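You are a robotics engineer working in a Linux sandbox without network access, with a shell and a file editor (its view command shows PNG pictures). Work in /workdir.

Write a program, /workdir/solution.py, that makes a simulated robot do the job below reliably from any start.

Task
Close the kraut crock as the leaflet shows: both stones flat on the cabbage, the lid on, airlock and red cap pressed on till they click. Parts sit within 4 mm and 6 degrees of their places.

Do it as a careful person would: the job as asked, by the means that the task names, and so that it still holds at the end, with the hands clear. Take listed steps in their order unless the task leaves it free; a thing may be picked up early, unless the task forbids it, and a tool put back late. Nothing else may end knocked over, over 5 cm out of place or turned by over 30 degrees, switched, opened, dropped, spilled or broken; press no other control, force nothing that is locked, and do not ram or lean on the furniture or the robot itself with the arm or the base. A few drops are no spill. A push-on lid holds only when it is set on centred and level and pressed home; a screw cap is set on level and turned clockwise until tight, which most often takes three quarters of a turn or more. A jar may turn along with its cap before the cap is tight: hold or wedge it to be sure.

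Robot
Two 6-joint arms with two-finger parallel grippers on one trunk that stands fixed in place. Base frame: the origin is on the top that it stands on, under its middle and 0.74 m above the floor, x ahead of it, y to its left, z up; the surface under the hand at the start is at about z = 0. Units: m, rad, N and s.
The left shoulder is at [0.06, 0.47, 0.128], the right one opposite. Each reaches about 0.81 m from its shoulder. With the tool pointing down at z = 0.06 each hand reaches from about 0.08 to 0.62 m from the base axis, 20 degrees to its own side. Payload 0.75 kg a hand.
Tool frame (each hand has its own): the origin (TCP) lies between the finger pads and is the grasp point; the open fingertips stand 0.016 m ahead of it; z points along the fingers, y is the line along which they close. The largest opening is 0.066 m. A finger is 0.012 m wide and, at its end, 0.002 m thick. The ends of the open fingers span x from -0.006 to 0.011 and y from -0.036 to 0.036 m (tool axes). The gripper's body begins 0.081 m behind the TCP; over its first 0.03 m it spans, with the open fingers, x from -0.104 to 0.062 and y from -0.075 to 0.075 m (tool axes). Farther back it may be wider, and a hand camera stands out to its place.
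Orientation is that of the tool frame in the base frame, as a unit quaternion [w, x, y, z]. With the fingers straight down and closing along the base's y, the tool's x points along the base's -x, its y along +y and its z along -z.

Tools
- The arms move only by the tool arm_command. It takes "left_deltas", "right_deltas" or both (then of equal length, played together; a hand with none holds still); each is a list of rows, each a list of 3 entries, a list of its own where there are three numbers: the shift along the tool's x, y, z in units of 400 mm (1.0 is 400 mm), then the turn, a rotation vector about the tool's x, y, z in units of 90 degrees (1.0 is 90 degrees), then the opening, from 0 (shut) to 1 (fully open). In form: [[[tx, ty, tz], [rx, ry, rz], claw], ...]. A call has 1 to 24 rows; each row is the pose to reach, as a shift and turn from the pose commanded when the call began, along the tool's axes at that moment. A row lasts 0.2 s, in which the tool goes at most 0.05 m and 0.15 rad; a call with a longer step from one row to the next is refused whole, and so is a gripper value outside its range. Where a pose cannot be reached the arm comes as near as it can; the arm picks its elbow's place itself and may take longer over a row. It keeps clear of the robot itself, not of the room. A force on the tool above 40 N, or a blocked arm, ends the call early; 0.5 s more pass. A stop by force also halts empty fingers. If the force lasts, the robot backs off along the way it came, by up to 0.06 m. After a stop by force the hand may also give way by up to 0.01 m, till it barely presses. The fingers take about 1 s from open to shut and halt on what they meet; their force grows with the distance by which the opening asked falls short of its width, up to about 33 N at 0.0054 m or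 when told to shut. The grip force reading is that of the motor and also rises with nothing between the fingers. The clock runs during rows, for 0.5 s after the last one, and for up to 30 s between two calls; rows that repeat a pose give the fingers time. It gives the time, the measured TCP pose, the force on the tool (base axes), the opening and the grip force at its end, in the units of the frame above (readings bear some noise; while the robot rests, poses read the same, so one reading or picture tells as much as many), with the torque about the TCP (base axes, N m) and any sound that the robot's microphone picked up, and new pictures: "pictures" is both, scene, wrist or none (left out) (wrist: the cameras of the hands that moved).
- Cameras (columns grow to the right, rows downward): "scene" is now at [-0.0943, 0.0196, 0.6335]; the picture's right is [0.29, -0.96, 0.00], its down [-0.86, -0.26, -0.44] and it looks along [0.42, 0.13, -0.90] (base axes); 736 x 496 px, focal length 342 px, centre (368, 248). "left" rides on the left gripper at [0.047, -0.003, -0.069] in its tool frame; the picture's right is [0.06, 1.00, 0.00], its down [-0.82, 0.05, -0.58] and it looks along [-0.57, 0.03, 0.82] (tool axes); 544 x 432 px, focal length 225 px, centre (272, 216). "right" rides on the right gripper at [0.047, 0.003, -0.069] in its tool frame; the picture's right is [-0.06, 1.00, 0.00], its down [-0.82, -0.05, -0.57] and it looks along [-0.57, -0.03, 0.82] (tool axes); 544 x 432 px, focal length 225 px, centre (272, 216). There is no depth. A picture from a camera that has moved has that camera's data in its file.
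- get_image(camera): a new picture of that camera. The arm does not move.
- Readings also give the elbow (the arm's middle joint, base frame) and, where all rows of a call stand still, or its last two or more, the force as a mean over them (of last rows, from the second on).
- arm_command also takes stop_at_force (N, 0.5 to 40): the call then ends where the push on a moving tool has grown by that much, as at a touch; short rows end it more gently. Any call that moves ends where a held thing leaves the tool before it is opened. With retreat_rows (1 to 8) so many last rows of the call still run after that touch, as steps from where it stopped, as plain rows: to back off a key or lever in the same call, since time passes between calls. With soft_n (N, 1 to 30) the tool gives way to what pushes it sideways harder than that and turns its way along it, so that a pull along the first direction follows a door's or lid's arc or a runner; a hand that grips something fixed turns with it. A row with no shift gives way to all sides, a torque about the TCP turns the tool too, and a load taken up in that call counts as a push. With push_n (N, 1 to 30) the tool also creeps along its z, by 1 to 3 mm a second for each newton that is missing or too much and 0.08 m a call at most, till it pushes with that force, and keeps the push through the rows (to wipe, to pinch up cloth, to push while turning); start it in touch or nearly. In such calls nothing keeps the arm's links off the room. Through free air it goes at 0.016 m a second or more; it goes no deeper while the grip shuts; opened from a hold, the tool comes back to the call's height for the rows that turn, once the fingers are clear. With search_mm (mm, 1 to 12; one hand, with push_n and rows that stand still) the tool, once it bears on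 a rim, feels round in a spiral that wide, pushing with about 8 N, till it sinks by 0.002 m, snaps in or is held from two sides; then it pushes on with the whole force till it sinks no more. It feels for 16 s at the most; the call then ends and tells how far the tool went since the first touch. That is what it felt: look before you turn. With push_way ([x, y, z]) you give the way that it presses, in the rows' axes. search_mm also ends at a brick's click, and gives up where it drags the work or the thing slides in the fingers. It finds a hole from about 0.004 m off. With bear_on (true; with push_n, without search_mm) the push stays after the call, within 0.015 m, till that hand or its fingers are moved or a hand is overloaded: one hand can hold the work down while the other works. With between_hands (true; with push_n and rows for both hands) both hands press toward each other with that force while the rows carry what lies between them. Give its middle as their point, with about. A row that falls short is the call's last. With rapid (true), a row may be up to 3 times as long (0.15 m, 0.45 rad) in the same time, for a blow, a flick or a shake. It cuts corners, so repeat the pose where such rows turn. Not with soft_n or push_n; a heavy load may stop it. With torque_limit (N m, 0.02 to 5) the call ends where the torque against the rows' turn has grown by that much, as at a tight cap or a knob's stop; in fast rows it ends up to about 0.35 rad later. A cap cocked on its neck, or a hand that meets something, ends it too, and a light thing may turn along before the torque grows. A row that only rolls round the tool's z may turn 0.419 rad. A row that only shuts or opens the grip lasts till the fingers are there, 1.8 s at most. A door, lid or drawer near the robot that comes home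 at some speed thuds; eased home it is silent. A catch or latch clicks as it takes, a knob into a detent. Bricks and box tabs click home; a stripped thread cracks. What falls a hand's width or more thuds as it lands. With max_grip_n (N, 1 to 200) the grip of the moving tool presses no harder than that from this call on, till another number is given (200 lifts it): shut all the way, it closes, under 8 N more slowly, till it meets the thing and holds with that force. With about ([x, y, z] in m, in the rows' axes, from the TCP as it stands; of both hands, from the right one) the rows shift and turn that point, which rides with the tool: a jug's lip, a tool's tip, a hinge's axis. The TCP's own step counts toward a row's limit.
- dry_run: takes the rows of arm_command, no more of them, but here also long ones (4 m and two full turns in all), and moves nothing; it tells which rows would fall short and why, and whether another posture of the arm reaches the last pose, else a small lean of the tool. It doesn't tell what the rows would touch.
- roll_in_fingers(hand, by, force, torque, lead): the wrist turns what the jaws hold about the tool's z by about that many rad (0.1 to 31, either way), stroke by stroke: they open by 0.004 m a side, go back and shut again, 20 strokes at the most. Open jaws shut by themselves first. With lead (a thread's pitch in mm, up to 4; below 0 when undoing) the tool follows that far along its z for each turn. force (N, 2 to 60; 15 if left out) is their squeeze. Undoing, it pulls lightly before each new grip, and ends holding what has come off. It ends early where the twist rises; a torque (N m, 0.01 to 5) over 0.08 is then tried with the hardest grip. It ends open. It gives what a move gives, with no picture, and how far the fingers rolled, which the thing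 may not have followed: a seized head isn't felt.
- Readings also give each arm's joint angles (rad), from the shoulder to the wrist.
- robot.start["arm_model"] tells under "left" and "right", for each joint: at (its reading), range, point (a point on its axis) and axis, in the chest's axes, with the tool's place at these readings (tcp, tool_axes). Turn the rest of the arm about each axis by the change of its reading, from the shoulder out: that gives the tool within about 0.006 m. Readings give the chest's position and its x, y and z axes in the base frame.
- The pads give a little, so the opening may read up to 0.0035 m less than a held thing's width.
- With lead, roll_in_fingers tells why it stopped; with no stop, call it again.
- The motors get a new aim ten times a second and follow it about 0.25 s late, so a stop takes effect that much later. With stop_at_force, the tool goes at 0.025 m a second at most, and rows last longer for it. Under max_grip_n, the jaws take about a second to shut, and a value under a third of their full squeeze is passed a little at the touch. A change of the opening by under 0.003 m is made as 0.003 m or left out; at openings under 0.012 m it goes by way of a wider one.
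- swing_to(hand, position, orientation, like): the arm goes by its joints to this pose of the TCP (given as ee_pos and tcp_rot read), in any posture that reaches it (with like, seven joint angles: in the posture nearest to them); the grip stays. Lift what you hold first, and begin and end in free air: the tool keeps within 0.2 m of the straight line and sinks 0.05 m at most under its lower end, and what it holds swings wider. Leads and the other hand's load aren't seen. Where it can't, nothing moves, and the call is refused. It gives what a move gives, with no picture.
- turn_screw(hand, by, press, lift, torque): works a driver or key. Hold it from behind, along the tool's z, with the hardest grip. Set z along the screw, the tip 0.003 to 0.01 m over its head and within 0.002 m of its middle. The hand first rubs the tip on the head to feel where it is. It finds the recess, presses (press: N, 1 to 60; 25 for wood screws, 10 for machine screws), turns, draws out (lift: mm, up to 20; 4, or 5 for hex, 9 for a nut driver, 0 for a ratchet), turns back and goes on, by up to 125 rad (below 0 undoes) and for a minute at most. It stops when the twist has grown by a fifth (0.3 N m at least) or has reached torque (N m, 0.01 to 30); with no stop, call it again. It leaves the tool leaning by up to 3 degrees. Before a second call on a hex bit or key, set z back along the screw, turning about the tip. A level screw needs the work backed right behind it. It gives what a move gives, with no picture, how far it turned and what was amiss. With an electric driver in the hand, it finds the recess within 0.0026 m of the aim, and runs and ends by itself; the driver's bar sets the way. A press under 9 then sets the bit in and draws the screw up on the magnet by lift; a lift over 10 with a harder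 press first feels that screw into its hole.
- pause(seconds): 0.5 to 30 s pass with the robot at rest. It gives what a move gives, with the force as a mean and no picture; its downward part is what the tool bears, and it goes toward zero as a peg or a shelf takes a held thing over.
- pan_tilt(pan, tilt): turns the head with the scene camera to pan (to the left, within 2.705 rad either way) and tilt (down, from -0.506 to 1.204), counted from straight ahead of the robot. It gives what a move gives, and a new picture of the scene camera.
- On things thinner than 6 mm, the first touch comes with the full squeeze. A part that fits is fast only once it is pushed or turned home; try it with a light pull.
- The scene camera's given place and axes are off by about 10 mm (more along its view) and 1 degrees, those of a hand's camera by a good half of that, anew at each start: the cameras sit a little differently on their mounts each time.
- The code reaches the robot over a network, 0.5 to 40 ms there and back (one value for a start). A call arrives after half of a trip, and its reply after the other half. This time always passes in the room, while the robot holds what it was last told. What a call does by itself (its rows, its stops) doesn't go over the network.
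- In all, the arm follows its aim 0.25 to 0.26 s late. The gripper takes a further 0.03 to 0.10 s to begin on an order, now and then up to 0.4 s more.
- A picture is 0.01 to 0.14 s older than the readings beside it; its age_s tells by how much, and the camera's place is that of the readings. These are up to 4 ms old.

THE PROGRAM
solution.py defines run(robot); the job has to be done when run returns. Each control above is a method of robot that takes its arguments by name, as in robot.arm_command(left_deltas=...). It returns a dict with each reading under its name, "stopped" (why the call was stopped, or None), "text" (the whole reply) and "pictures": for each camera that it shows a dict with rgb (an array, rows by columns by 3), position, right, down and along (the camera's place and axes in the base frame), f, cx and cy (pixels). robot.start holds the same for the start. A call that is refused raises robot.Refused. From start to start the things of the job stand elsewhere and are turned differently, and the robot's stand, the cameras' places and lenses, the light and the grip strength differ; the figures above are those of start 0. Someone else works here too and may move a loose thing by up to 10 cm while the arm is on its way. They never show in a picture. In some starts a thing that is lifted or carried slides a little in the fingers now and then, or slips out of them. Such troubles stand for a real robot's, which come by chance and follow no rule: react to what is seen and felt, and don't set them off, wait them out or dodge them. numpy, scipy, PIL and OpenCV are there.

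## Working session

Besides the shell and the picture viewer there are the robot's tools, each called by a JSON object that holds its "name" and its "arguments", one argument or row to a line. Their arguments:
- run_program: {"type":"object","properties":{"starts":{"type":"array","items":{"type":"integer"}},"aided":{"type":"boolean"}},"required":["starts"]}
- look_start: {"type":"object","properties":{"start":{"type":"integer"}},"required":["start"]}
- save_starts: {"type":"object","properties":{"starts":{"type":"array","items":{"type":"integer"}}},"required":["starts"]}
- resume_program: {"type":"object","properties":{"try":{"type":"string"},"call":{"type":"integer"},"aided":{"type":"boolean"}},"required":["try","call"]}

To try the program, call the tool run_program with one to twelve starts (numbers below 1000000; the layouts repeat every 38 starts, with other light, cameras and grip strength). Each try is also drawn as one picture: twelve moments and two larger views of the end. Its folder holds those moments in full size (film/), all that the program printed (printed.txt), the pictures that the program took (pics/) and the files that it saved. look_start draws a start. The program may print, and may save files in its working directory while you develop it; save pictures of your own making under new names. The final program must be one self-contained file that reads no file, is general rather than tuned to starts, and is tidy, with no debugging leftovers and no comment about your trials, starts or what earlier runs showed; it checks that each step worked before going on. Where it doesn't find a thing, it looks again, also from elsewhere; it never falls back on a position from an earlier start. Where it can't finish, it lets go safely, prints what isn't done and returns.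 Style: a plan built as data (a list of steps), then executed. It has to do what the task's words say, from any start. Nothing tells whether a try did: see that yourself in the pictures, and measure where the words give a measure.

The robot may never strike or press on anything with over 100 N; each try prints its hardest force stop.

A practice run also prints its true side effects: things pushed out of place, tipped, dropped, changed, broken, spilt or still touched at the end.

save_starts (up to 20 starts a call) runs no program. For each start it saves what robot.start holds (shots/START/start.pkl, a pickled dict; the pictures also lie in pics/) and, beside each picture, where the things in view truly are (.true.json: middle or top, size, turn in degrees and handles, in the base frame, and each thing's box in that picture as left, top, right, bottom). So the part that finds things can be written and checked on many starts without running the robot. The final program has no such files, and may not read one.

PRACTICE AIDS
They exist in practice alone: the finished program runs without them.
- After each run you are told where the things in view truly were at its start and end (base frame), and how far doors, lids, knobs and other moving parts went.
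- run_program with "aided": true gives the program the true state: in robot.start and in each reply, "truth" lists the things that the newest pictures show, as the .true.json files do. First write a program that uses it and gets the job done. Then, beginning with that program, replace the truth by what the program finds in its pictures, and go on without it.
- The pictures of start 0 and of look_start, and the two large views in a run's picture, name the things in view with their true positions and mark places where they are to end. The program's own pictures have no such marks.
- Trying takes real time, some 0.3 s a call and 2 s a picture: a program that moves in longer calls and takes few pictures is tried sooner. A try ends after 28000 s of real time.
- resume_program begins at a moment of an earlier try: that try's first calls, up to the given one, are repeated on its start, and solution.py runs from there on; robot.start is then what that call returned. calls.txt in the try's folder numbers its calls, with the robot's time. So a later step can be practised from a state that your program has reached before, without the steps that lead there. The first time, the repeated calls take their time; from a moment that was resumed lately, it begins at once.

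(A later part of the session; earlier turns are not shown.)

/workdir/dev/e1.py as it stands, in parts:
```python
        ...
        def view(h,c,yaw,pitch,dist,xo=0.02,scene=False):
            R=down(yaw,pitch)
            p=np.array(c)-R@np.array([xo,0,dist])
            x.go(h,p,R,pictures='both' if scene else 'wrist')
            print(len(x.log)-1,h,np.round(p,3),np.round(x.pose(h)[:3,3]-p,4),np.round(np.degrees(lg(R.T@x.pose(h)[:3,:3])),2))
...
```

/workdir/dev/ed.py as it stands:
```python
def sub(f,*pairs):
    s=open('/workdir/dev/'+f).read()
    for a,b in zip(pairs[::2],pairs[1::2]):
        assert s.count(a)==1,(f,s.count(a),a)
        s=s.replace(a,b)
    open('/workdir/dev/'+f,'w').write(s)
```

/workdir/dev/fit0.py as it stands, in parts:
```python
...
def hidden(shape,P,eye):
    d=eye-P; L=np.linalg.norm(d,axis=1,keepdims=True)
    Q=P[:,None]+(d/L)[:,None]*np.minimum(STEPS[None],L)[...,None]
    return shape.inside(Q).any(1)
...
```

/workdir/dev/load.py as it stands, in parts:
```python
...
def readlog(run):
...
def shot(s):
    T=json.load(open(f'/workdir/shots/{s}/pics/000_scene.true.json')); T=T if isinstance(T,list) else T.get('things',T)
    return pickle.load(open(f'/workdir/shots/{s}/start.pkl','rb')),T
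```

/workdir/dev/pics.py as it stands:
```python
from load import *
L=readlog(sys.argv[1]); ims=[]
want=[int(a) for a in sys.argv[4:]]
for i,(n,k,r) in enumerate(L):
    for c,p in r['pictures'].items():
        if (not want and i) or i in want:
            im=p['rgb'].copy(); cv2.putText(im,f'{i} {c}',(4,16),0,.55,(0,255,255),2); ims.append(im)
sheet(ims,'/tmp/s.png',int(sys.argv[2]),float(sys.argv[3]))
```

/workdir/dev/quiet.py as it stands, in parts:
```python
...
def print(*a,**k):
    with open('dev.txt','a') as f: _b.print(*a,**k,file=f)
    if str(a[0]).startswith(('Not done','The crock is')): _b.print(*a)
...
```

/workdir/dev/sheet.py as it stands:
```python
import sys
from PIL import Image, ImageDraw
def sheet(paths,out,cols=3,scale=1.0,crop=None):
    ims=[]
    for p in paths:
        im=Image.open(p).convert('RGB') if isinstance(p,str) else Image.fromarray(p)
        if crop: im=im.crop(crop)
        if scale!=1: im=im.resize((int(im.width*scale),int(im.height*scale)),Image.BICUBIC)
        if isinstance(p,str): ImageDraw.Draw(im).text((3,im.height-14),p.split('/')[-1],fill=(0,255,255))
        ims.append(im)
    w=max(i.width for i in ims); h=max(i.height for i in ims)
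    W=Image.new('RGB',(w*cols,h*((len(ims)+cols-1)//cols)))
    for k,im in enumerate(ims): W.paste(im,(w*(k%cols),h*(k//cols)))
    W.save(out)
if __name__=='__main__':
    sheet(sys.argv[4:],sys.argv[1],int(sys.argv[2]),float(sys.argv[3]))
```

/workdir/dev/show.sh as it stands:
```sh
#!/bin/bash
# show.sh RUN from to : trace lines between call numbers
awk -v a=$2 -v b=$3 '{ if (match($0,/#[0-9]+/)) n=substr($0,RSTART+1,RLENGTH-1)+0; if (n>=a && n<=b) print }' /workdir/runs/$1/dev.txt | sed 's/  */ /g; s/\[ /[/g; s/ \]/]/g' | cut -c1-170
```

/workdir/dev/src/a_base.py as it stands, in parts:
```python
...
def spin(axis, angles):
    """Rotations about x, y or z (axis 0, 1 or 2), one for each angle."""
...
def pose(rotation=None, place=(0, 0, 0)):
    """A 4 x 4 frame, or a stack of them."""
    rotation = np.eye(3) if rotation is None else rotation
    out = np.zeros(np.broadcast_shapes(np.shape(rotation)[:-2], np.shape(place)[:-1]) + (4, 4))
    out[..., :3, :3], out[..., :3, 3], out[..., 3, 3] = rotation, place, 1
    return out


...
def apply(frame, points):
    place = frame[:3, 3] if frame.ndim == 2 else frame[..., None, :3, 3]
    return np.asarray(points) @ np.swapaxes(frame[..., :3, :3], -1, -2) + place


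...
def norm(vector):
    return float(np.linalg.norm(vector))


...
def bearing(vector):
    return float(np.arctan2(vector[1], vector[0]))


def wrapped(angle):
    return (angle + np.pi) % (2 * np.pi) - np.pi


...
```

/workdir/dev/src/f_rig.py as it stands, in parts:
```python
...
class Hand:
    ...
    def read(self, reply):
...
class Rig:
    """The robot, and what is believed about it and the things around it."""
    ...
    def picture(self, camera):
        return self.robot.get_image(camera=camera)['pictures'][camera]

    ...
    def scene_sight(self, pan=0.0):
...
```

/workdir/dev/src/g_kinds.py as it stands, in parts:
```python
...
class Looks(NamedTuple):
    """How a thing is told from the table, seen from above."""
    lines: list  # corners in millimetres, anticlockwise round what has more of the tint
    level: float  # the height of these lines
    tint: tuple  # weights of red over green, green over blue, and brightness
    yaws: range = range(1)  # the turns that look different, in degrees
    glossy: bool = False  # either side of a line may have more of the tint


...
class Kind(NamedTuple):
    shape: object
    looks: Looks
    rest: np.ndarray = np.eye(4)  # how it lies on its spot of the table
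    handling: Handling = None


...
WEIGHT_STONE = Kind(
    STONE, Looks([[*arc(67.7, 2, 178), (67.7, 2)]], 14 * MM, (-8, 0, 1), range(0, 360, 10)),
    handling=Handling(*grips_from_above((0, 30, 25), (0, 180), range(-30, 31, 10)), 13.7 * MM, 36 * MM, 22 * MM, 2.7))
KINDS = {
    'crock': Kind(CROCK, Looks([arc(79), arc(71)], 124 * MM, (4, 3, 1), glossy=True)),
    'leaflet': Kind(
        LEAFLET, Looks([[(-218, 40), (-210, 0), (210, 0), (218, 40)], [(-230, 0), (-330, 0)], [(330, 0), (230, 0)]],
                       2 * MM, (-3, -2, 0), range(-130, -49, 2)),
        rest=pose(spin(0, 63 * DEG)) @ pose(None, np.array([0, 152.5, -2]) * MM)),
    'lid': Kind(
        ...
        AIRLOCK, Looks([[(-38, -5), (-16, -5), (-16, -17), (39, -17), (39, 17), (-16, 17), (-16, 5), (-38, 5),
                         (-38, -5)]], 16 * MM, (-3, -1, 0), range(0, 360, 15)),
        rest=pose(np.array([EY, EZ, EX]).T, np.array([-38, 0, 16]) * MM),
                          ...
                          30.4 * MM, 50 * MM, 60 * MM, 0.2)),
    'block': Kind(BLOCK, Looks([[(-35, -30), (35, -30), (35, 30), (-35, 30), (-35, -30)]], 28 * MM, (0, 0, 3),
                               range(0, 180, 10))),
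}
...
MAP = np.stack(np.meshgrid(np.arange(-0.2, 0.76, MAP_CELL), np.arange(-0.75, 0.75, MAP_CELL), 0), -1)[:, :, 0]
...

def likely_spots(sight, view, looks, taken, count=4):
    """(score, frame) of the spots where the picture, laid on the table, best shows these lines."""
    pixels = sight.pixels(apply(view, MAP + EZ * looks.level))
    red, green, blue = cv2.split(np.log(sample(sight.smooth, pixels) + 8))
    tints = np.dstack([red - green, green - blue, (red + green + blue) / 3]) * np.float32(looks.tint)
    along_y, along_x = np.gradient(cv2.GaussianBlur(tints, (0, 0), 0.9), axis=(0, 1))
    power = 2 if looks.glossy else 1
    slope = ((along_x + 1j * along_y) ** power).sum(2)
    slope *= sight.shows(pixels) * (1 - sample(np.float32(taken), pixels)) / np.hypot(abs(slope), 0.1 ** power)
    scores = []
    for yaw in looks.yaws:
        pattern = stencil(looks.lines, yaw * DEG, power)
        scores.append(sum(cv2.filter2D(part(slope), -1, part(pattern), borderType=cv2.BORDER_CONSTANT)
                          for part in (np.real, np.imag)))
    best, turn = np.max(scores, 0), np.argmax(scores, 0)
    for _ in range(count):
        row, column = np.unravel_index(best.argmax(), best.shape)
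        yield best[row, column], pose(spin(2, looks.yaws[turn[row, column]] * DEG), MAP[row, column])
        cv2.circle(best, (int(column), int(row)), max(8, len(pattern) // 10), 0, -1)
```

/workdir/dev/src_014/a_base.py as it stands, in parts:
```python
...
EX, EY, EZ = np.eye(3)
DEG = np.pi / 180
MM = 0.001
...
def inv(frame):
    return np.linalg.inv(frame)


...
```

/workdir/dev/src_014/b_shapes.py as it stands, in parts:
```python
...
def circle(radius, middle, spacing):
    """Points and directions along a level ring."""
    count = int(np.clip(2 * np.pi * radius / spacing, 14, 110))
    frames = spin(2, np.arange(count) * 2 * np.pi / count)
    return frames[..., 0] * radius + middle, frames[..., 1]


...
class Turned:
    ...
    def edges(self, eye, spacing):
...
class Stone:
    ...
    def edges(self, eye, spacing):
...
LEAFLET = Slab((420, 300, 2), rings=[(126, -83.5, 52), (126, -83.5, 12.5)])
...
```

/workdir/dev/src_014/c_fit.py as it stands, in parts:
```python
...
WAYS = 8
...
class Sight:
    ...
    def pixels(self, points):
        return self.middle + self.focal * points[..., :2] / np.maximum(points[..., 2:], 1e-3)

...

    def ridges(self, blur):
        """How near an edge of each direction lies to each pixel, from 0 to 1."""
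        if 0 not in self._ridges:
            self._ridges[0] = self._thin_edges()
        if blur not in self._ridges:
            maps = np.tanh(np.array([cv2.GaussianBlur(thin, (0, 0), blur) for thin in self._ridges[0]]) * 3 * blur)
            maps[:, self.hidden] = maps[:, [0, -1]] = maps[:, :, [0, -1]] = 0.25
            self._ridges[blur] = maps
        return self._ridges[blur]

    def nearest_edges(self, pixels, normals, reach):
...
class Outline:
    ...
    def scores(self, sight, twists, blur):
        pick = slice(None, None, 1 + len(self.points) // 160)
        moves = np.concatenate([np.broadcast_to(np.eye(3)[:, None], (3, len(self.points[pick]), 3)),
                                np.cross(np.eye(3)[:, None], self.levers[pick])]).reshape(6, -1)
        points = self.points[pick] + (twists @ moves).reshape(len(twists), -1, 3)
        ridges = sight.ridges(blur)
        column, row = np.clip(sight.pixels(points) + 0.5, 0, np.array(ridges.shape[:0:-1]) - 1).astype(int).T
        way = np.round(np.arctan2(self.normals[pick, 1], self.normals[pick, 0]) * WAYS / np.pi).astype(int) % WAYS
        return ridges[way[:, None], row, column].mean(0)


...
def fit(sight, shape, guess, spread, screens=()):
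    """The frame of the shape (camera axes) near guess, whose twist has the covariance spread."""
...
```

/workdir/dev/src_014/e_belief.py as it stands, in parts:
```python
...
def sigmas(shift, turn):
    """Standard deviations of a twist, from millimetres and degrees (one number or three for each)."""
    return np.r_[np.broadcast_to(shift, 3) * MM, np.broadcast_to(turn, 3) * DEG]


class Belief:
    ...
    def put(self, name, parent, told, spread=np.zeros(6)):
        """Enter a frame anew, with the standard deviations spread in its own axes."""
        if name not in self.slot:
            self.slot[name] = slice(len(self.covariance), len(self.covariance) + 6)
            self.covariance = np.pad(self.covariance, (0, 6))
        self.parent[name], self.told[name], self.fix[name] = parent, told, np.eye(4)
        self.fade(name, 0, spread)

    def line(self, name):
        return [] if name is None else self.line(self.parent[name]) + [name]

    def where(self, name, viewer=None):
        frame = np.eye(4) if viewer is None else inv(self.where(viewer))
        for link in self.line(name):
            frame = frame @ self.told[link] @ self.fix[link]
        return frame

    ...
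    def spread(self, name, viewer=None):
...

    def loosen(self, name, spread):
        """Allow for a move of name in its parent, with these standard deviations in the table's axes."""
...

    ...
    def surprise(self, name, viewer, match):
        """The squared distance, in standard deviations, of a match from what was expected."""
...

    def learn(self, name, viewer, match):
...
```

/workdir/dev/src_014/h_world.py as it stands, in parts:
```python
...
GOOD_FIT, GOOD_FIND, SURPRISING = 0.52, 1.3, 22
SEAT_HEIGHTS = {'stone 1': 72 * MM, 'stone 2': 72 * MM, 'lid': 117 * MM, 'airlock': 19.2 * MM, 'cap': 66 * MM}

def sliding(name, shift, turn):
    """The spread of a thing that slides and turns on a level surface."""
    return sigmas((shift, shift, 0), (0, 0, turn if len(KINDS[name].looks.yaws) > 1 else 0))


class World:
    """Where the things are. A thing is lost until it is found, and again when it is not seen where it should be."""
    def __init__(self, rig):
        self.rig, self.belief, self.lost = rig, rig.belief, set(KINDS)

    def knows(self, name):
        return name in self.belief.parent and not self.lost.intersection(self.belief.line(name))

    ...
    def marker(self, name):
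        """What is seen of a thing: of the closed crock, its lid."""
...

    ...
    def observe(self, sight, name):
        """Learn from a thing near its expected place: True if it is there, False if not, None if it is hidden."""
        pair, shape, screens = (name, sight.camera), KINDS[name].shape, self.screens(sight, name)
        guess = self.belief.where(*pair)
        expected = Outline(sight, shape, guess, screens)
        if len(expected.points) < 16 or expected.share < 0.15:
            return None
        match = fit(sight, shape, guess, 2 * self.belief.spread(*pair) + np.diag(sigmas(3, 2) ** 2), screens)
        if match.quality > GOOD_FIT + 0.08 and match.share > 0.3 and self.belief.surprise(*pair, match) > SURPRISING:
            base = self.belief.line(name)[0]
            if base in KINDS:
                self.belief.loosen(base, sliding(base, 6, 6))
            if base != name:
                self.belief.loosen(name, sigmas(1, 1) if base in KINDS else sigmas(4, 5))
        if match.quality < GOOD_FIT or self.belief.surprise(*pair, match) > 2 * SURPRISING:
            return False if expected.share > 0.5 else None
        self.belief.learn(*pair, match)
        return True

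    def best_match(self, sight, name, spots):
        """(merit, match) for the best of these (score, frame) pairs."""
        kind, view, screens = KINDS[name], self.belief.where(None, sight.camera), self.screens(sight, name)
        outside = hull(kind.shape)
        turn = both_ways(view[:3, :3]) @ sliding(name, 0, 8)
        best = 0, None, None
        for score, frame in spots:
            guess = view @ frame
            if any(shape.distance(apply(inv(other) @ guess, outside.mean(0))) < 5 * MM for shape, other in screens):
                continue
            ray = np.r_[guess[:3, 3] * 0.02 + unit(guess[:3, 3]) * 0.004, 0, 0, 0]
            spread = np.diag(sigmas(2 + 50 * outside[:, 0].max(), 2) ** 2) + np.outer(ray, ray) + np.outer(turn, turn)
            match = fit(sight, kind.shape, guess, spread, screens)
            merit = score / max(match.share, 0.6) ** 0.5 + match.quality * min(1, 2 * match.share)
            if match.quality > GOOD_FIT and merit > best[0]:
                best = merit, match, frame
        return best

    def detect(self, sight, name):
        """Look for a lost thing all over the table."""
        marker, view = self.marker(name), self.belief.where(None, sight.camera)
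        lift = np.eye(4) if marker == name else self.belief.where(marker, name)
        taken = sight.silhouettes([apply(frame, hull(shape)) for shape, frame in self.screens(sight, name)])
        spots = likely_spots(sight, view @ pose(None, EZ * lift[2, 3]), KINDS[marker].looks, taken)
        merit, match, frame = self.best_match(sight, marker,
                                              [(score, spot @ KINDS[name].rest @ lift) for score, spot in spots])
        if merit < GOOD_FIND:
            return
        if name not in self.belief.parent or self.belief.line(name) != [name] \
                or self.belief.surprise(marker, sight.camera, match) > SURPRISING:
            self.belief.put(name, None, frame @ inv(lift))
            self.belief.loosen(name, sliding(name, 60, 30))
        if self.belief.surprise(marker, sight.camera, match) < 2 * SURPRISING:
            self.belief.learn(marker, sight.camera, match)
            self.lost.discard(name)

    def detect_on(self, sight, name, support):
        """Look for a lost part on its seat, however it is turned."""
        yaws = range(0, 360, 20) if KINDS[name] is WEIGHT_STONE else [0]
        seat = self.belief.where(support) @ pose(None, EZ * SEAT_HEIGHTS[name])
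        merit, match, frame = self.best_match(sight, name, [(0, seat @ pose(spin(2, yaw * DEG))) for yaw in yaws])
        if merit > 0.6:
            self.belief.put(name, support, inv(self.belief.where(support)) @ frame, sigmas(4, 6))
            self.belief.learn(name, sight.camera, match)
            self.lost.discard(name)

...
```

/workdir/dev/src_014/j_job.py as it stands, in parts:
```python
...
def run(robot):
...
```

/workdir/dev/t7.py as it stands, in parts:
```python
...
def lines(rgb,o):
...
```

```bash
cd /workdir/dev; ./show.sh 014_start7 55 76; python - <<'E'
from load import *
L=readlog('014_start7')
for i in range(62,80):
    n,k,r=L[i]
    print(i,n,list(r['pictures']),[(np.round(np.array(t['centre'])*1e3).tolist(),t['tilt'],t['yaw']) for t in r.get('truth') or [] if t['name'] in('weight stone','kraut crock')])
E
```

```text
 see #55 l stone 2 True q0.76 sh0.76 sur [1 1] [0.2 -0. -0.1 -0.2 -0. 0.3] true [81 135 17] t0 err [1.2 -0.5 0.]
 move #56 l [86.9 136.3 34.3] miss [-0.7 0.5 -0.1 0.3 -0.2 -0.1] F [0.4 -1.6 1.3] o35.5
 see #57 l stone 2 True q0.74 sh0.67 sur [2 2] [-0. 0.3 -0.6 -0. 0.4 0.4] true [81 135 17] t0 err [1. -0.5 0.]
 grip #58 0.0 -> 13.6 31.0
 move #59 l [86.4 136.7 73.6] miss [0.1 1.1 -0.7 0.1 -0.1 -0.2] F [-0.1 0. -5.1] o13.6
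 see #60 l stone 2 True q0.81 sh0.47 sur [11 11] [-0. -4.1 3.4 -0.5 -0.5 -0.2] true [81 136 51] t1 err [0.7 0.5 1.]
 travel #61 l [326.7 -16.3 199.3] [1.06, 0.64, 0.71, 0.05, 1.62, -0.21] miss [2. 3. 10. 2. -1. 0.]
 see #62 l stone 2 True q0.74 sh0.49 sur [13 13] [0.3 -1.1 0.9 0.7 1.3 0.8] true [320 -18 175] t1 err [1.9 1.3 1.5]
 see #62 l crock True q0.83 sh0.39 sur [1 1] [-0.5 -1.1 -0.3 0.6 -0.1 -0.1] true [346 -10 63] t0 err [1.3 1. -0.5]
 see #62 l stone 1 True q0.91 sh0.33 sur [9 9] [-0.4 0.6 -3.2 0.7 -0.7 -1.5] true [380 0 89] t0 err [1.7 -0.6 0.]
 move #63 l [324.9 -16.3 171.7] miss [-1.7 -0.4 -1.3 0.1 0.1 -0.] F [4.6 -6.2 -1.1] o13.6
 see #64 l stone 2 True q0.81 sh0.51 sur [207 5] [0.1 -6.3 6.1 -0.3 -1.3 -1.] true [316 -18 140] t1 err [2. 1.3 0.]
 see #64 l crock True q0.86 sh0.40 sur [1 1] [0.3 0.1 0.8 -0. 0.1 0.1] true [346 -10 63] t0 err [1.4 0.8 -0.5]
 see #64 l stone 1 True q0.83 sh0.42 sur [8 8] [-0.1 0.4 -1.6 -0.4 -0.9 -1.] true [380 0 89] t0 err [1.7 -0.4 0.]
 move #65 l [324. -17.1 179.5] miss [0.6 0.5 0.1 -0.1 0. 0.1] F [-2.8 5.1 -5.1] o13.6
 see #66 l stone 2 True q0.82 sh0.51 sur [0 0] [0. -0.1 0.1 -0. -0. -0.] true [319 -17 149] t1 err [1.2 0.8 0.]
 see #66 l crock True q0.88 sh0.42 sur [1 1] [-0.2 0.1 0.6 0.1 0.1 0.1] true [346 -10 63] t0 err [1.4 0.8 -0.5]
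 see #66 l stone 1 True q0.82 sh0.43 sur [8 8] [-0.4 0.9 -1.4 -0.1 -0.7 -1.3] true [380 0 89] t0 err [1.6 -0.3 0.]
 #67 arm_command stopped in row 6 (left hand): the held thing left the tool; the commanded pose is now the measured one ['stopped in row 6 (left hand): the held thing lef
stone 2: the left hand was stopped: stopped in row 6 (left hand): the held thing left the tool; the commanded pose is now the measured one
 grip #69 10.0 -> 10.0 0.0
 move #70 l [317.1 -9.5 194.8] miss [-0.7 -0.1 0.6 -0. 0. -0.] F [-0.1 -0.2 -1.5] o10.0
ATTEMPT stone 2 #71 t 111.5 cpu 23
 see #72 s crock True q0.70 sh0.80 sur [0 0] [-0.3 -0.2 -1.5 0. -0.2 0.1] true [346 -10 63] t0 err [1.4 0.7 -0.5]
 see #72 s leaflet True q0.89 sh0.79 sur [43 43] [-0.2 -0.9 -0.7 -3.4 0.4 -0.] true [599 0 133] t0 err [7.5 4.1 -0.]
 see #72 s lid True q0.67 sh1.00 sur [1 1] [-0.8 -0.2 -2.8 0.9 0.2 -0.1] true [312 -259 20] t0 err [5.3 1.6 -0.5]
 see #72 s airlock True q0.77 sh1.00 sur [1 1] [2.8 2. 6.6 1.1 -0.1 -0.3] true [36 -265 16] t90 err [4.4 0.3 0.]
 see #72 s block True q0.94 sh1.00 sur [0 0] [0.1 -0. 0.3 0. -0.2 -0.] true [293 -439 14] t0 err [5.9 1.7 0.]
 find #72 s stone 2 merit 1.24 q0.63 sh0.97 [345. 417. 17.]
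 see #73 l crock True q0.84 sh0.58 sur [0 0] [-0.1 -0.3 0.6 0.1 0.1 0.1] true [346 -10 63] t0 err [2.4 1.5 -0.5]
 see #73 l leaflet True q0.98 sh0.16 sur [9 9] [-1.4 -0.3 0.4 0.1 -1.4 -0.6] true [599 0 133] t0 err [4.9 3.1 -0.]
 see #73 l airlock True q0.71 sh0.48 sur [2 2] [0.2 0.8 2.7 -0.2 0.8 -0.1] true [36 -265 16] t90 err [3.4 0.2 0.]
 find #73 l stone 2 merit 0.00 
 see #74 r lid True q0.72 sh1.00 sur [4 4] [21.9 12.3 -15.8 0. 3.1 3.2] true [312 -259 20] t0 err [1.1 -0.4 -0.5]
 see #74 r block True q0.89 sh1.00 sur [1 1] [1.7 -1.5 2.7 -1. -0.2 0.] true [293 -439 14] t0 err [-0.5 0.2 0.]
 find #74 r stone 2 merit 0.00 
 travel #75 l [280.7 469.4 280.2] [-0.01, -0.44, 1.82, 0.02, 1.77, 0.04] miss [-3. -3. 7. -4. -1. -4.]
 see #76 s crock True q0.67 sh0.93 sur [1 1] [-0.4 0.4 -0. 0. -0.3 0.2] true [346 -10 63] t0 err [-0.9 -0.6 -0.5]
 see #76 s leaflet True q0.87 sh0.93 sur [37 36] [-0.3 -2. 0.8 -3.2 0.2 -0.2] at [603. -0.2 133.]
 see #76 s lid True q0.67 sh1.00 sur [1 1] [-0.6 -0.2 -2. 0.9 0.2 -0.1] true [312 -259 20] t0 err [0.5 -0.1 -0.5]
 see #76 s cap True q0.93 sh0.46 sur [0 0] [0.3 0.1 1.1 -0.1 -0.4 0.3] true [113 -137 7] t0 err [481.2 300.1 0.]
 see #76 s airlock True q0.75 sh1.00 sur [1 1] [3. 2.2 6.8 0.9 0.1 0.] true [36 -265 16] t90 err [-0.2 0.6 0.]
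 see #76 s block True q0.94 sh1.00 sur [0 0] [0.1 0.1 0.4 0. -0.4 -0.] true [293 -439 14] t0 err [-0. 0.7 0.]
 find #76 s stone 2 merit 1.23 q0.62 sh1.00 [345. 138. 17.]
62 get_image ['left'] [([346.0, -10.0, 63.0], 0, -79.0), ([320.0, -18.0, 175.0], 1, 105.0), ([380.0, 0.0, 89.0], 0, -75.0)]
63 arm_command [] [([346.0, -10.0, 63.0], 0, -79.0), ([316.0, -18.0, 140.0], 1, 104.0), ([380.0, 0.0, 89.0], 0, -75.0)]
64 get_image ['left'] [([346.0, -10.0, 63.0], 0, -79.0), ([316.0, -18.0, 140.0], 1, 104.0), ([380.0, 0.0, 89.0], 0, -75.0)]
65 arm_command [] [([346.0, -10.0, 63.0], 0, -79.0), ([319.0, -17.0, 149.0], 1, 105.0), ([380.0, 0.0, 89.0], 0, -75.0)]
66 get_image ['left'] [([346.0, -10.0, 63.0], 0, -79.0), ([319.0, -17.0, 149.0], 1, 105.0), ([380.0, 0.0, 89.0], 0, -75.0)]
67 arm_command [] [([346.0, -10.0, 63.0], 0, -79.0), ([317.0, -17.0, 89.0], 0, 104.0), ([381.0, 0.0, 89.0], 0, -75.0)]
68 swing_to [] [([346.0, -10.0, 63.0], 0, -79.0), ([317.0, -17.0, 89.0], 0, 104.0), ([381.0, 0.0, 89.0], 0, -75.0)]
69 arm_command [] [([346.0, -10.0, 63.0], 0, -79.0), ([317.0, -17.0, 89.0], 0, 104.0), ([381.0, 0.0, 89.0], 0, -75.0)]
70 arm_command [] [([346.0, -10.0, 63.0], 0, -79.0), ([317.0, -17.0, 89.0], 0, 104.0), ([381.0, 0.0, 89.0], 0, -75.0)]
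71 swing_to [] [([346.0, -10.0, 63.0], 0, -79.0), ([317.0, -17.0, 89.0], 0, 104.0), ([381.0, 0.0, 89.0], 0, -75.0)]
72 get_image ['scene'] [([346.0, -10.0, 63.0], 0, -79.0), ([317.0, -17.0, 89.0], 0, 104.0), ([381.0, 0.0, 89.0], 0, -75.0)]
73 get_image ['left'] [([346.0, -10.0, 63.0], 0, -79.0), ([317.0, -17.0, 89.0], 0, 104.0), ([381.0, 0.0, 89.0], 0, -75.0)]
74 get_image ['right'] [([346.0, -10.0, 63.0], 0, -79.0), ([317.0, -17.0, 89.0], 0, 104.0), ([381.0, 0.0, 89.0], 0, -75.0)]
75 arm_command [] [([346.0, -10.0, 63.0], 0, -79.0), ([317.0, -17.0, 89.0], 0, 104.0), ([381.0, 0.0, 89.0], 0, -75.0)]
76 get_image ['scene'] [([346.0, -10.0, 63.0], 0, -79.0), ([317.0, -17.0, 89.0], 0, 104.0), ([381.0, 0.0, 89.0], 0, -75.0)]
77 pan_tilt ['scene'] [([346.0, -10.0, 63.0], 0, -79.0), ([317.0, -17.0, 89.0], 0, 104.0), ([381.0, 0.0, 89.0], 0, -75.0)]
78 pan_tilt ['scene'] [([346.0, -10.0, 63.0], 0, -79.0), ([317.0, -17.0, 89.0], 0, 104.0), ([381.0, 0.0, 89.0], 0, -75.0)]
79 arm_command [] [([346.0, -10.0, 63.0], 0, -79.0), ([317.0, -17.0, 89.0], 0, 104.0), ([381.0, 0.0, 89.0], 0, -75.0)]
```

```bash
cd /workdir/dev; grep -n " cap " ../runs/014_start7/dev.txt | head -8 | cut -c1-150; python pics.py 014_start7 1 1 76; for k in crock leaflet lid "stone ." cap airlock block; do echo "$k: $(cat ../runs/014_*/dev.txt | grep -E "find #[0-9]+ . $k merit" | sed 's/.*merit //' | cut -c1-3 | sort | uniq -c | awk '{printf "%s:%s ",$2,$1}')"; done
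```

```text
11:    find #5 s cap merit 1.85 q0.90 sh1.00 [577. 159.   7.]
30:    see #15 s cap True q0.87 sh0.85 sur [0 0] [-0.8 -0.5  3.3 -0.2 -1.2  0.9] true [ 113 -137    7] t0 err [474.5 295.4   0. ]
85:    see #49 s cap True q0.69 sh0.85 sur [0 0] [ 0.3 -0.3  1.5 -0.7 -0.5  0.4] true [ 113 -137    7] t0 err [478.1 299.7   0. ]
137:    see #76 s cap True q0.93 sh0.46 sur [0 0] [ 0.3  0.1  1.1 -0.1 -0.4  0.3] true [ 113 -137    7] t0 err [481.2 300.1   0. ]
155:    see #82 l cap False q0.18 sh0.88 sur [] [-1.3  4.2  0.6  0.6 -0.4 -0.4] true [ 113 -137    7] t0 err [481.1 301.4   0. ]
157:    find #82 l cap merit 0.00 
163:    find #84 l cap merit 0.00 
166:    find #86 l cap merit 1.90 q0.98 sh1.00 [ 115. -132.    7.]
crock: 1.5:4 1.6:8 
leaflet: 0.0:13 0.5:1 0.6:1 0.7:1 0.9:1 1.0:1 1.1:2 1.3:2 1.4:3 1.5:4 1.6:2 
lid: 0.0:27 0.5:5 0.6:1 0.9:4 1.0:2 1.1:3 1.2:1 1.3:10 1.4:13 1.5:3 1.6:4 1.7:6 
stone .: 0.0:62 1.0:6 1.1:8 1.2:36 1.6:3 1.7:8 1.8:13 1.9:2 
cap: 0.0:2 0.9:1 1.8:7 1.9:8 
airlock: 1.3:3 1.4:3 1.5:5 1.6:2 1.7:1 
block: 0.0:3 1.2:2 1.7:3 1.8:9 1.9:5 
```

View /tmp/s.png

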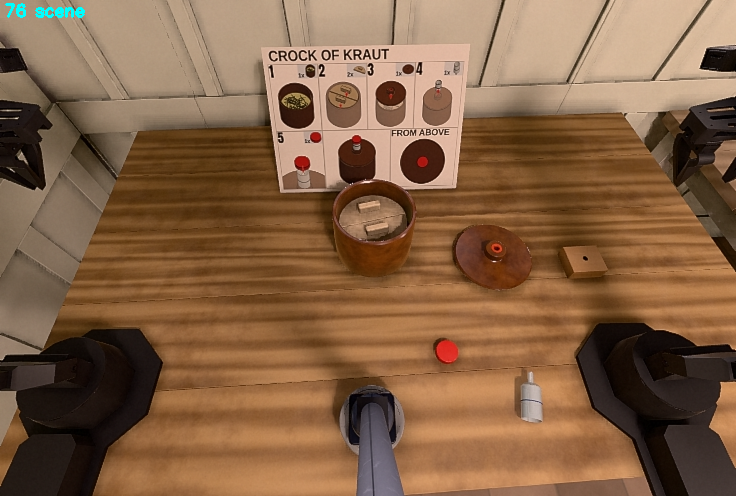

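```bash
cd /workdir/dev; cat > t25.py <<'E'
# replay first scene review of runs
from load import *
from multiprocessing import Pool
cv2.setNumThreads(1)
TRUE={'crock':'kraut crock','lid':'crock lid','airlock':'airlock','cap':'airlock cap','stone 1':'weight stone','stone 2':'weight stone','block':'drilled block','leaflet':'kraut crock leaflet'}
CEN={'crock':(0,0,.0625),'lid':(0,0,.0195),'airlock':(0,0,.038),'cap':(0,0,.007),'stone 1':(0,.035,.017),'stone 2':(0,.035,.017),'block':(0,0,.014),'leaflet':(0,.01,-.024)}
class Fake:
    Refused=KeyError
    def __init__(s,r0,r): s.start=r0; s.r=r
    def pan_tilt(s,**k): return s.r
def first(run):
    f=open(f'/workdir/runs/{run}/log000.pkl','rb'); L=[]
    while not L or L[-1][0]!='pan_tilt': L.append(pickle.load(f))
    for e in (L[0],L[-1]):
        for p in e[2]['pictures'].values(): p['rgb']=cv2.imdecode(p['rgb'],1)
    T=shot(int(run.split('start')[1])%38)[1]
    rig=Rig(Fake(L[0][2],L[-1][2])); return World(rig),rig.scene_sight(),T
def job(run):
    w,si,T=first(run); out=[run]; bm=w.best_match
    def spy(sight,name,spots):
        r=bm(sight,name,spots)
        if name=='leaflet':
            t=[t for t in T if t['name']==TRUE[name]][0]
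            for sc,fr in spots:
                m=bm(sight,name,[(sc,fr)])
                out.append('sc%.2f d%s m%.2f'%(sc,((apply(fr,CEN[name])-t['centre'])[:2]*1e3).round(),m[0]))
        return r
    w.best_match=spy; w.detect(si,'crock'); w.detect(si,'leaflet')
    return ' | '.join(out)
if __name__=='__main__':
    print('\n'.join(Pool(2).map(job,[d.split('/')[-1] for d in sorted(glob.glob('/workdir/runs/014_*'))])))
E
python t25.py
```

```text
014_start0 | sc0.55 d[ 262. -419.] m0.00 | sc0.54 d[ 262. -375.] m0.00 | sc0.49 d[ 268. -480.] m0.00 | sc0.47 d[ 259. -294.] m0.00
014_start1 | sc0.46 d[ 17. -19.] m1.36 | sc0.46 d[187. 426.] m0.00 | sc0.44 d[ 20. -67.] m1.33 | sc0.43 d[196. 522.] m0.00
014_start10 | sc0.80 d[  1. -13.] m1.65 | sc0.60 d[ -2. -61.] m1.44 | sc0.55 d[ 4. 35.] m1.40 | sc0.51 d[  56. -426.] m0.00
014_start13 | sc0.70 d[-6. 15.] m1.56 | sc0.54 d[ -6. -36.] m1.41 | sc0.47 d[ -16. -118.] m0.00 | sc0.47 d[-0. 60.] m1.34
014_start14 | sc0.66 d[ 2. -2.] m1.56 | sc0.53 d[ 23. -47.] m1.42 | sc0.48 d[  45. -107.] m0.00 | sc0.42 d[-17.  46.] m1.31
014_start2 | sc0.67 d[ 6. -4.] m1.56 | sc0.50 d[-2. 40.] m1.39 | sc0.49 d[ 12. -52.] m1.38 | sc0.41 d[-11.  91.] m0.00
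014_start3 | sc0.57 d[5. 4.] m1.48 | sc0.49 d[ 17. 457.] m0.00 | sc0.49 d[ 95. 473.] m0.00 | sc0.47 d[ 113. -460.] m0.00
014_start4 | sc0.58 d[ 249. -543.] m0.00 | sc0.52 d[ 253. -492.] m0.00 | sc0.52 d[ 246. -591.] m0.00 | sc0.46 d[ 259. -434.] m0.00
014_start5 | sc0.75 d[-2. -2.] m1.63 | sc0.58 d[-5. 46.] m1.46 | sc0.57 d[  5. -53.] m1.45 | sc0.52 d[  14. -113.] m0.00
014_start6 | sc0.52 d[ 282. -470.] m0.00 | sc0.49 d[276. 478.] m0.00 | sc0.47 d[279. 529.] m0.00 | sc0.45 d[ 93. 409.] m0.00
014_start7 | sc0.58 d[219. 450.] m0.00 | sc0.56 d[216. 498.] m0.00 | sc0.53 d[-21. 268.] m0.00 | sc0.51 d[-144.  408.] m0.00
014_start8 | sc0.70 d[-0. -7.] m1.56 | sc0.55 d[186. 485.] m0.00 | sc0.54 d[171. 601.] m0.00 | sc0.53 d[  2. -52.] m1.39
```

```bash
cd /workdir/dev; cat > t26.py <<'E'
from t25 import *
def search(sight,view):
    t0=time.time()
    sh=KINDS['leaflet'].shape; points,ways=sh.edges(EZ,0.05)
    places=MAP[::5,::5].reshape(-1,3); places=places[np.linalg.norm(places,axis=1)>0.1]
    ridges=sight.ridges(3); S=[];F=[]
    for turn in np.arange(-40,41,5)*DEG:
        frames=pose(spin(2,np.arctan2(places[:,1],places[:,0])-np.pi/2+turn),places)
        fr=view@frames@KINDS['leaflet'].rest
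        px=sight.pixels(apply(fr,points)); al=sight.pixels(apply(fr,points+MM*ways))-px
        way=np.round(np.arctan2(al[...,0],-al[...,1])*WAYS/np.pi).astype(int)%WAYS
        c,r=np.moveaxis(np.clip(px+.5,0,np.array(ridges.shape[:0:-1])-1).astype(int),-1,0)
        S.append(ridges[way,r,c].mean(-1)); F.append(frames)
    S=np.concatenate(S); F=np.concatenate(F); out=[]
    for _ in range(4):
        i=S.argmax(); out.append((S[i],F[i])); S[np.linalg.norm(F[:,:3,3]-F[i,:3,3],axis=1)<.06]=0
    return out,time.time()-t0
def job(run):
    if isinstance(run,int):
        r,T=shot(run); rig=Rig(Fake(r,r)); w=World(rig); si=rig.scene_sight()
    else: w,si,T=first(run)
    out=[str(run)]; name='leaflet'
    t=[t for t in T if t['name']==TRUE[name]]
    if not t: return out[0]+' none'
    t=t[0]; w.detect(si,'crock')
    spots,dt=search(si,w.belief.where(None,si.camera))
    for sc,fr in spots:
        fr=fr@KINDS[name].rest; m=w.best_match(si,name,[(sc,fr)])
        out.append('%.2f d%.0f m%.2f'%(sc,norm((apply(fr,CEN[name])-t['centre'])[:2])*1e3,m[0]))
    return ' | '.join(out)+' %.1fs r%.2f yaw%.0f'%(dt,norm(t['centre'][:2]),wrapped(t['yaw']*DEG-bearing(t['centre'])+np.pi/2)/DEG)
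if __name__=='__main__':
    print('\n'.join(Pool(2).map(job,[d.split('/')[-1] for d in sorted(glob.glob('/workdir/runs/014_*'))]+list(range(15,38)))))
E
python t26.py
```

```text
014_start0 | 0.57 d23 m1.51 | 0.43 d423 m0.00 | 0.38 d329 m0.00 | 0.36 d156 m0.00 0.7s r0.61 yaw-13
014_start1 | 0.63 d24 m1.53 | 0.42 d407 m0.99 | 0.37 d142 m0.00 | 0.37 d342 m0.00 0.6s r0.65 yaw18
014_start10 | 0.68 d13 m1.53 | 0.40 d435 m0.00 | 0.38 d127 m0.00 | 0.37 d133 m0.00 0.6s r0.66 yaw4
014_start13 | 0.69 d10 m1.56 | 0.43 d435 m0.00 | 0.41 d263 m1.01 | 0.39 d343 m0.00 0.6s r0.65 yaw-22
014_start14 | 0.61 d2 m1.50 | 0.37 d369 m0.00 | 0.37 d260 m0.00 | 0.36 d162 m0.00 0.6s r0.59 yaw14
014_start2 | 0.58 d11 m1.47 | 0.41 d386 m0.00 | 0.38 d421 m0.00 | 0.37 d312 m0.00 0.6s r0.62 yaw1
014_start3 | 0.65 d10 m1.56 | 0.41 d435 m0.00 | 0.38 d368 m0.00 | 0.38 d399 m0.92 0.5s r0.65 yaw2
014_start4 | 0.61 d19 m1.49 | 0.42 d406 m0.00 | 0.41 d315 m0.00 | 0.38 d252 m0.00 0.7s r0.58 yaw-5
014_start5 | 0.62 d8 m1.50 | 0.40 d153 m0.00 | 0.37 d287 m0.00 | 0.37 d387 m0.00 0.5s r0.64 yaw4
014_start6 | 0.63 d9 m1.55 | 0.42 d310 m0.00 | 0.39 d431 m0.00 | 0.37 d389 m0.00 0.6s r0.57 yaw-6
014_start7 | 0.57 d3 m1.45 | 0.40 d289 m0.00 | 0.37 d379 m0.00 | 0.36 d353 m0.00 0.6s r0.60 yaw1
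014_start8 | 0.68 d6 m1.54 | 0.42 d271 m1.03 | 0.41 d346 m0.00 | 0.38 d157 m0.00 0.5s r0.63 yaw16
15 | 0.46 d6 m1.45 | 0.42 d159 m1.05 | 0.37 d53 m1.35 | 0.37 d109 m0.00 0.6s r0.64 yaw21
16 | 0.49 d11 m1.43 | 0.36 d413 m0.96 | 0.34 d222 m0.00 | 0.33 d140 m0.00 0.6s r0.61 yaw25
17 | 0.45 d20 m1.51 | 0.40 d231 m0.00 | 0.37 d243 m1.03 | 0.36 d118 m0.00 0.6s r0.63 yaw20
18 | 0.54 d7 m1.60 | 0.39 d88 m0.00 | 0.37 d277 m0.00 | 0.36 d73 m0.00 0.5s r0.62 yaw-6
19 none
20 | 0.53 d33 m1.38 | 0.38 d68 m0.00 | 0.36 d231 m0.00 | 0.35 d80 m0.00 0.6s r0.56 yaw17
21 | 0.50 d8 m1.51 | 0.40 d342 m0.00 | 0.37 d267 m0.00 | 0.37 d353 m0.00 0.5s r0.56 yaw18
22 | 0.46 d5 m1.46 | 0.43 d289 m0.00 | 0.37 d285 m1.00 | 0.36 d302 m0.00 0.6s r0.62 yaw4
23 | 0.45 d12 m1.46 | 0.36 d317 m0.00 | 0.34 d276 m0.00 | 0.34 d372 m0.96 0.6s r0.65 yaw-1
24 | 0.44 d20 m1.47 | 0.37 d146 m0.00 | 0.36 d115 m1.09 | 0.36 d359 m0.00 0.7s r0.65 yaw-1
25 | 0.51 d9 m1.49 | 0.39 d401 m1.05 | 0.38 d301 m1.01 | 0.36 d283 m0.00 0.5s r0.58 yaw-7
26 | 0.52 d8 m1.59 | 0.38 d420 m0.00 | 0.38 d308 m0.00 | 0.34 d424 m0.92 0.5s r0.53 yaw-16
27 | 0.54 d7 m1.56 | 0.40 d280 m0.00 | 0.39 d167 m1.04 | 0.37 d61 m1.00 0.5s r0.63 yaw-4
28 | 0.56 d4 m1.52 | 0.41 d157 m0.00 | 0.40 d268 m1.07 | 0.39 d114 m1.09 0.7s r0.60 yaw20
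29 | 0.51 d16 m1.51 | 0.41 d108 m1.16 | 0.40 d84 m1.02 | 0.39 d298 m0.00 0.6s r0.63 yaw-10
30 | 0.50 d24 m1.54 | 0.42 d339 m0.00 | 0.40 d402 m0.95 | 0.40 d318 m0.00 0.6s r0.62 yaw10
31 none
32 | 0.44 d6 m1.43 | 0.39 d353 m1.06 | 0.37 d168 m0.99 | 0.37 d257 m0.00 0.6s r0.66 yaw17
33 | 0.57 d12 m1.50 | 0.37 d147 m0.00 | 0.35 d67 m0.00 | 0.34 d117 m0.98 0.5s r0.65 yaw-13
34 | 0.45 d405 m0.00 | 0.41 d299 m0.00 | 0.39 d383 m0.00 | 0.38 d9 m1.20 0.5s r0.64 yaw-1
35 | 0.51 d13 m1.47 | 0.37 d107 m1.02 | 0.37 d267 m0.00 | 0.36 d297 m0.00 0.5s r0.64 yaw-10
36 | 0.40 d45 m1.00 | 0.37 d41 m1.00 | 0.36 d167 m0.00 | 0.33 d250 m1.00 0.5s r0.67 yaw10
37 | 0.57 d9 m1.51 | 0.39 d248 m0.00 | 0.36 d276 m0.00 | 0.36 d422 m1.12 0.5s r0.53 yaw21
```

```bash
cd /workdir/dev; python - <<'E'
from ed import sub
sub('src/c_fit.py',
'''    def ridges(self, blur):
        """How near an edge of each direction lies to each pixel, from 0 to 1."""
''','''    def on_edges(self, pixels, normals, blur):
        """How near an edge with this normal lies to each pixel, from 0 to 1."""
''',
'''        return self._ridges[blur]
''','''        column, row = np.moveaxis(np.clip(pixels + 0.5, 0, np.array(self.hidden.shape[::-1]) - 1).astype(int), -1, 0)
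        way = np.round(np.arctan2(normals[..., 1], normals[..., 0]) * WAYS / np.pi).astype(int) % WAYS
        return self._ridges[blur][way, row, column]
''',
'''        ridges = sight.ridges(blur)
        column, row = np.clip(sight.pixels(points) + 0.5, 0, np.array(ridges.shape[:0:-1]) - 1).astype(int).T
        way = np.round(np.arctan2(self.normals[pick, 1], self.normals[pick, 0]) * WAYS / np.pi).astype(int) % WAYS
        return ridges[way[:, None], row, column].mean(0)
''','''        return sight.on_edges(sight.pixels(points), self.normals[pick], blur).mean(1)
''')
sub('src/g_kinds.py',
'''    yaws: range = range(1)  # the turns that look different, in degrees
    glossy''','''    glossy''',
'''    shape: object
    looks: Looks
''','''    shape: object
    looks: Looks  # None for what stands up facing the robot and is found by its edges
    yaws: range = range(1)  # the turns that look different, in degrees
''',
'''(-8, 0, 1), range(0, 360, 10)),''','''(-8, 0, 1)), range(0, 360, 10),''',
'''    'leaflet': Kind(
        LEAFLET, Looks([[(-218, 40), (-210, 0), (210, 0), (218, 40)], [(-230, 0), (-330, 0)], [(330, 0), (230, 0)]],
                       2 * MM, (-3, -2, 0), range(-130, -49, 2)),
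        rest=pose(spin(0, 63 * DEG)) @ pose(None, np.array([0, 152.5, -2]) * MM)),''',
'''    'leaflet': Kind(LEAFLET, None, range(-130, -49, 5),
                    rest=pose(spin(0, 63 * DEG)) @ pose(None, np.array([0, 152.5, -2]) * MM)),''',
'''(-3, -1, 0), range(0, 360, 15)),''','''(-3, -1, 0)), range(0, 360, 15),''',
'''28 * MM, (0, 0, 3),
                               range(0, 180, 10))),''','''28 * MM, (0, 0, 3)),
                  range(0, 180, 10)),''',
'''def likely_spots(sight, view, looks, taken, count=4):
    """(score, frame) of the spots where the picture, laid on the table, best shows these lines."""
''','''def spots_by_tint(sight, view, kind, taken, count=4):
    """(score, frame) of the spots where the picture, laid on the table, best shows the looks of this kind."""
    looks = kind.looks
''',
'''    for yaw in looks.yaws:''','''    for yaw in kind.yaws:''',
'''pose(spin(2, looks.yaws[turn[row, column]] * DEG), MAP[row, column])
        cv2.circle(best, (int(column), int(row)), max(8, len(pattern) // 10), 0, -1)
''','''pose(spin(2, kind.yaws[turn[row, column]] * DEG), MAP[row, column]) @ kind.rest
        cv2.circle(best, (int(column), int(row)), max(8, len(pattern) // 10), 0, -1)


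def spots_by_edges(sight, view, shape, frames, count=4):
    """(score, frame) for those of the frames in which the edges of a shape best lie on those of the picture."""
    points, ways = shape.edges(inv(view @ frames[0])[:3, 3], 0.05)
    scores = []
    for some in np.array_split(view @ frames, 1 + len(frames) // 4000):
        pixels, ahead = (sight.pixels(apply(some, each)) for each in (points, points + MM * ways))
        scores.extend(sight.on_edges(pixels, (ahead - pixels)[..., ::-1] * [1, -1], 3).mean(1))
    scores, corners = np.array(scores), apply(frames, points[::len(points) // 5])
    for _ in range(count):
        best = scores.argmax()
        yield scores[best], frames[best]
        scores[abs(corners - corners[best]).max((1, 2)) < 0.15 * np.ptp(points)] = 0


def facing_frames(kind):
    """Frames all over the table in which a thing of this kind faces the robot."""
    places = MAP[::5, ::5].reshape(-1, 1, 3)
    yaws = np.arctan2(places[..., 1], places[..., 0]) + np.array(kind.yaws) * DEG
    return pose(spin(2, yaws), places).reshape(-1, 4, 4) @ kind.rest


def tumbled_frames(middle, shift, tilt, count=15000):
    """Random frames, turned any way about the vertical, with these standard deviations (mm, degrees)."""
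    random = np.random.default_rng(0)
    twists = random.normal(size=(count, 6)) * sigmas(shift, tilt) * random.uniform(0.1, 1.4, (count, 1))
    turns = Rotation.from_rotvec(twists[:, 3:]).as_matrix() @ spin(2, random.uniform(0, 2 * np.pi, count))
    return pose(turns, middle + twists[:, :3])
''')
sub('src/h_world.py',
'''len(KINDS[name].looks.yaws)''','''len(KINDS[name].yaws)''',
'''        self.rig, self.belief, self.lost = rig, rig.belief, set(KINDS)
''','''        self.rig, self.belief, self.lost = rig, rig.belief, set(KINDS)
        self.handled = set()  # parts that have been lifted, and so may lie anywhere
''',
'''SEAT_HEIGHTS = {''','''SUPPORTS = {'stone 1': 'crock', 'stone 2': 'crock', 'lid': 'crock', 'airlock': 'lid', 'cap': 'airlock'}
SEAT_HEIGHTS = {''',
'''        match = fit(sight, shape, guess, 2 * self.belief.spread(*pair) + np.diag(sigmas(3, 2) ** 2), screens)
        if match.quality > GOOD_FIT + 0.08 and match.share > 0.3 and self.belief.surprise(*pair, match) > SURPRISING:
            base = self.belief.line(name)[0]
            if base in KINDS:
                self.belief.loosen(base, sliding(base, 6, 6))
            if base != name:
                self.belief.loosen(name, sigmas(1, 1) if base in KINDS else sigmas(4, 5))
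''','''        spread = self.belief.spread(*pair)
        match = fit(sight, shape, guess, 2 * spread + np.diag(sigmas(3, 2) ** 2), screens)
        if match.quality < GOOD_FIT or self.belief.surprise(*pair, match) > SURPRISING:
            near = fit(sight, shape, guess, spread, screens)
            match = near if near.quality > match.quality - 0.05 else match
        if match.quality > GOOD_FIT + 0.08 and match.share > 0.3 and self.belief.surprise(*pair, match) > SURPRISING:
            base = self.belief.line(name)[0]
            if base in KINDS:
                self.belief.loosen(base, sliding(base, 6, 6))
                self.belief.loosen(name, sigmas(1, 1) * (base != name))
            elif self.belief.parent[name] == self.belief.parent[sight.camera]:
                self.belief.loosen(name, sigmas(4, 5))
''',
'''    def best_match(self, sight, name, spots):
        """(merit, match) for the best of these (score, frame) pairs."""''','''    def best_match(self, sight, name, spots, tilt=2):
        """(merit, match, frame) for the best of these (score, frame) pairs."""''',
'''outside[:, 0].max(), 2) ** 2)''','''outside[:, 0].max(), tilt) ** 2)''',
'''        spots = likely_spots(sight, view @ pose(None, EZ * lift[2, 3]), KINDS[marker].looks, taken)
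        merit, match, frame = self.best_match(sight, marker,
                                              [(score, spot @ KINDS[name].rest @ lift) for score, spot in spots])
''','''        if kind.looks:
            spots = spots_by_tint(sight, view @ pose(None, EZ * lift[2, 3]), kind, taken)
        else:
            spots = spots_by_edges(sight, view, kind.shape, facing_frames(kind))
        merit, match, frame = self.best_match(sight, marker, [(score, spot @ lift) for score, spot in spots])
''',
'''        lift = np.eye(4) if marker''','''        kind, lift = KINDS[marker], np.eye(4) if marker''')
s=open('src/h_world.py').read()
i=s.index('    def detect_on')
s=s[:i]+'''    def detect_at_crock(self, sight, name):
        """Look for a lost part about its seat and on top of the crock, however it lies."""
        kind, support, view = KINDS[name], SUPPORTS[name], self.belief.where(None, sight.camera)
        seat = apply(self.belief.where(support), EZ * SEAT_HEIGHTS[name])
        top = apply(self.belief.where('crock'), EZ * (0.125 if support == 'crock' else 0.135))
        spots = [spot for frames in (tumbled_frames(seat, 12, 12), tumbled_frames(top, (50, 50, 3), 6) @ kind.rest)
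                 for spot in spots_by_edges(sight, view, kind.shape, frames)]
        merit, match, _ = self.best_match(sight, name, spots, tilt=8)
        if merit > GOOD_FIND and match.quality > GOOD_FIT + 0.1:
            self.belief.put(name, support, self.belief.where(sight.camera, support) @ match.frame, sigmas(10, 15))
            self.belief.learn(name, sight.camera, match)
            self.lost.discard(name)

    def review(self, sight):
        """Check the things on the table against a picture, and look for those that are lost."""
        for name in KINDS:
            if self.knows(name) and self.belief.parent[name] is None:
                if self.observe(sight, self.marker(name)) is False:
                    self.lost.add(name)
        for name in KINDS:
            if name in self.lost:
                self.detect(sight, name)
            if name in self.lost & self.handled and self.belief.parent[sight.camera] and self.knows(SUPPORTS[name]):
                self.detect_at_crock(sight, name)
'''
open('src/h_world.py','w').write(s)
E
grep -n "step.onto\|\.onto" src/*.py | wc -l
```

```text
8
```

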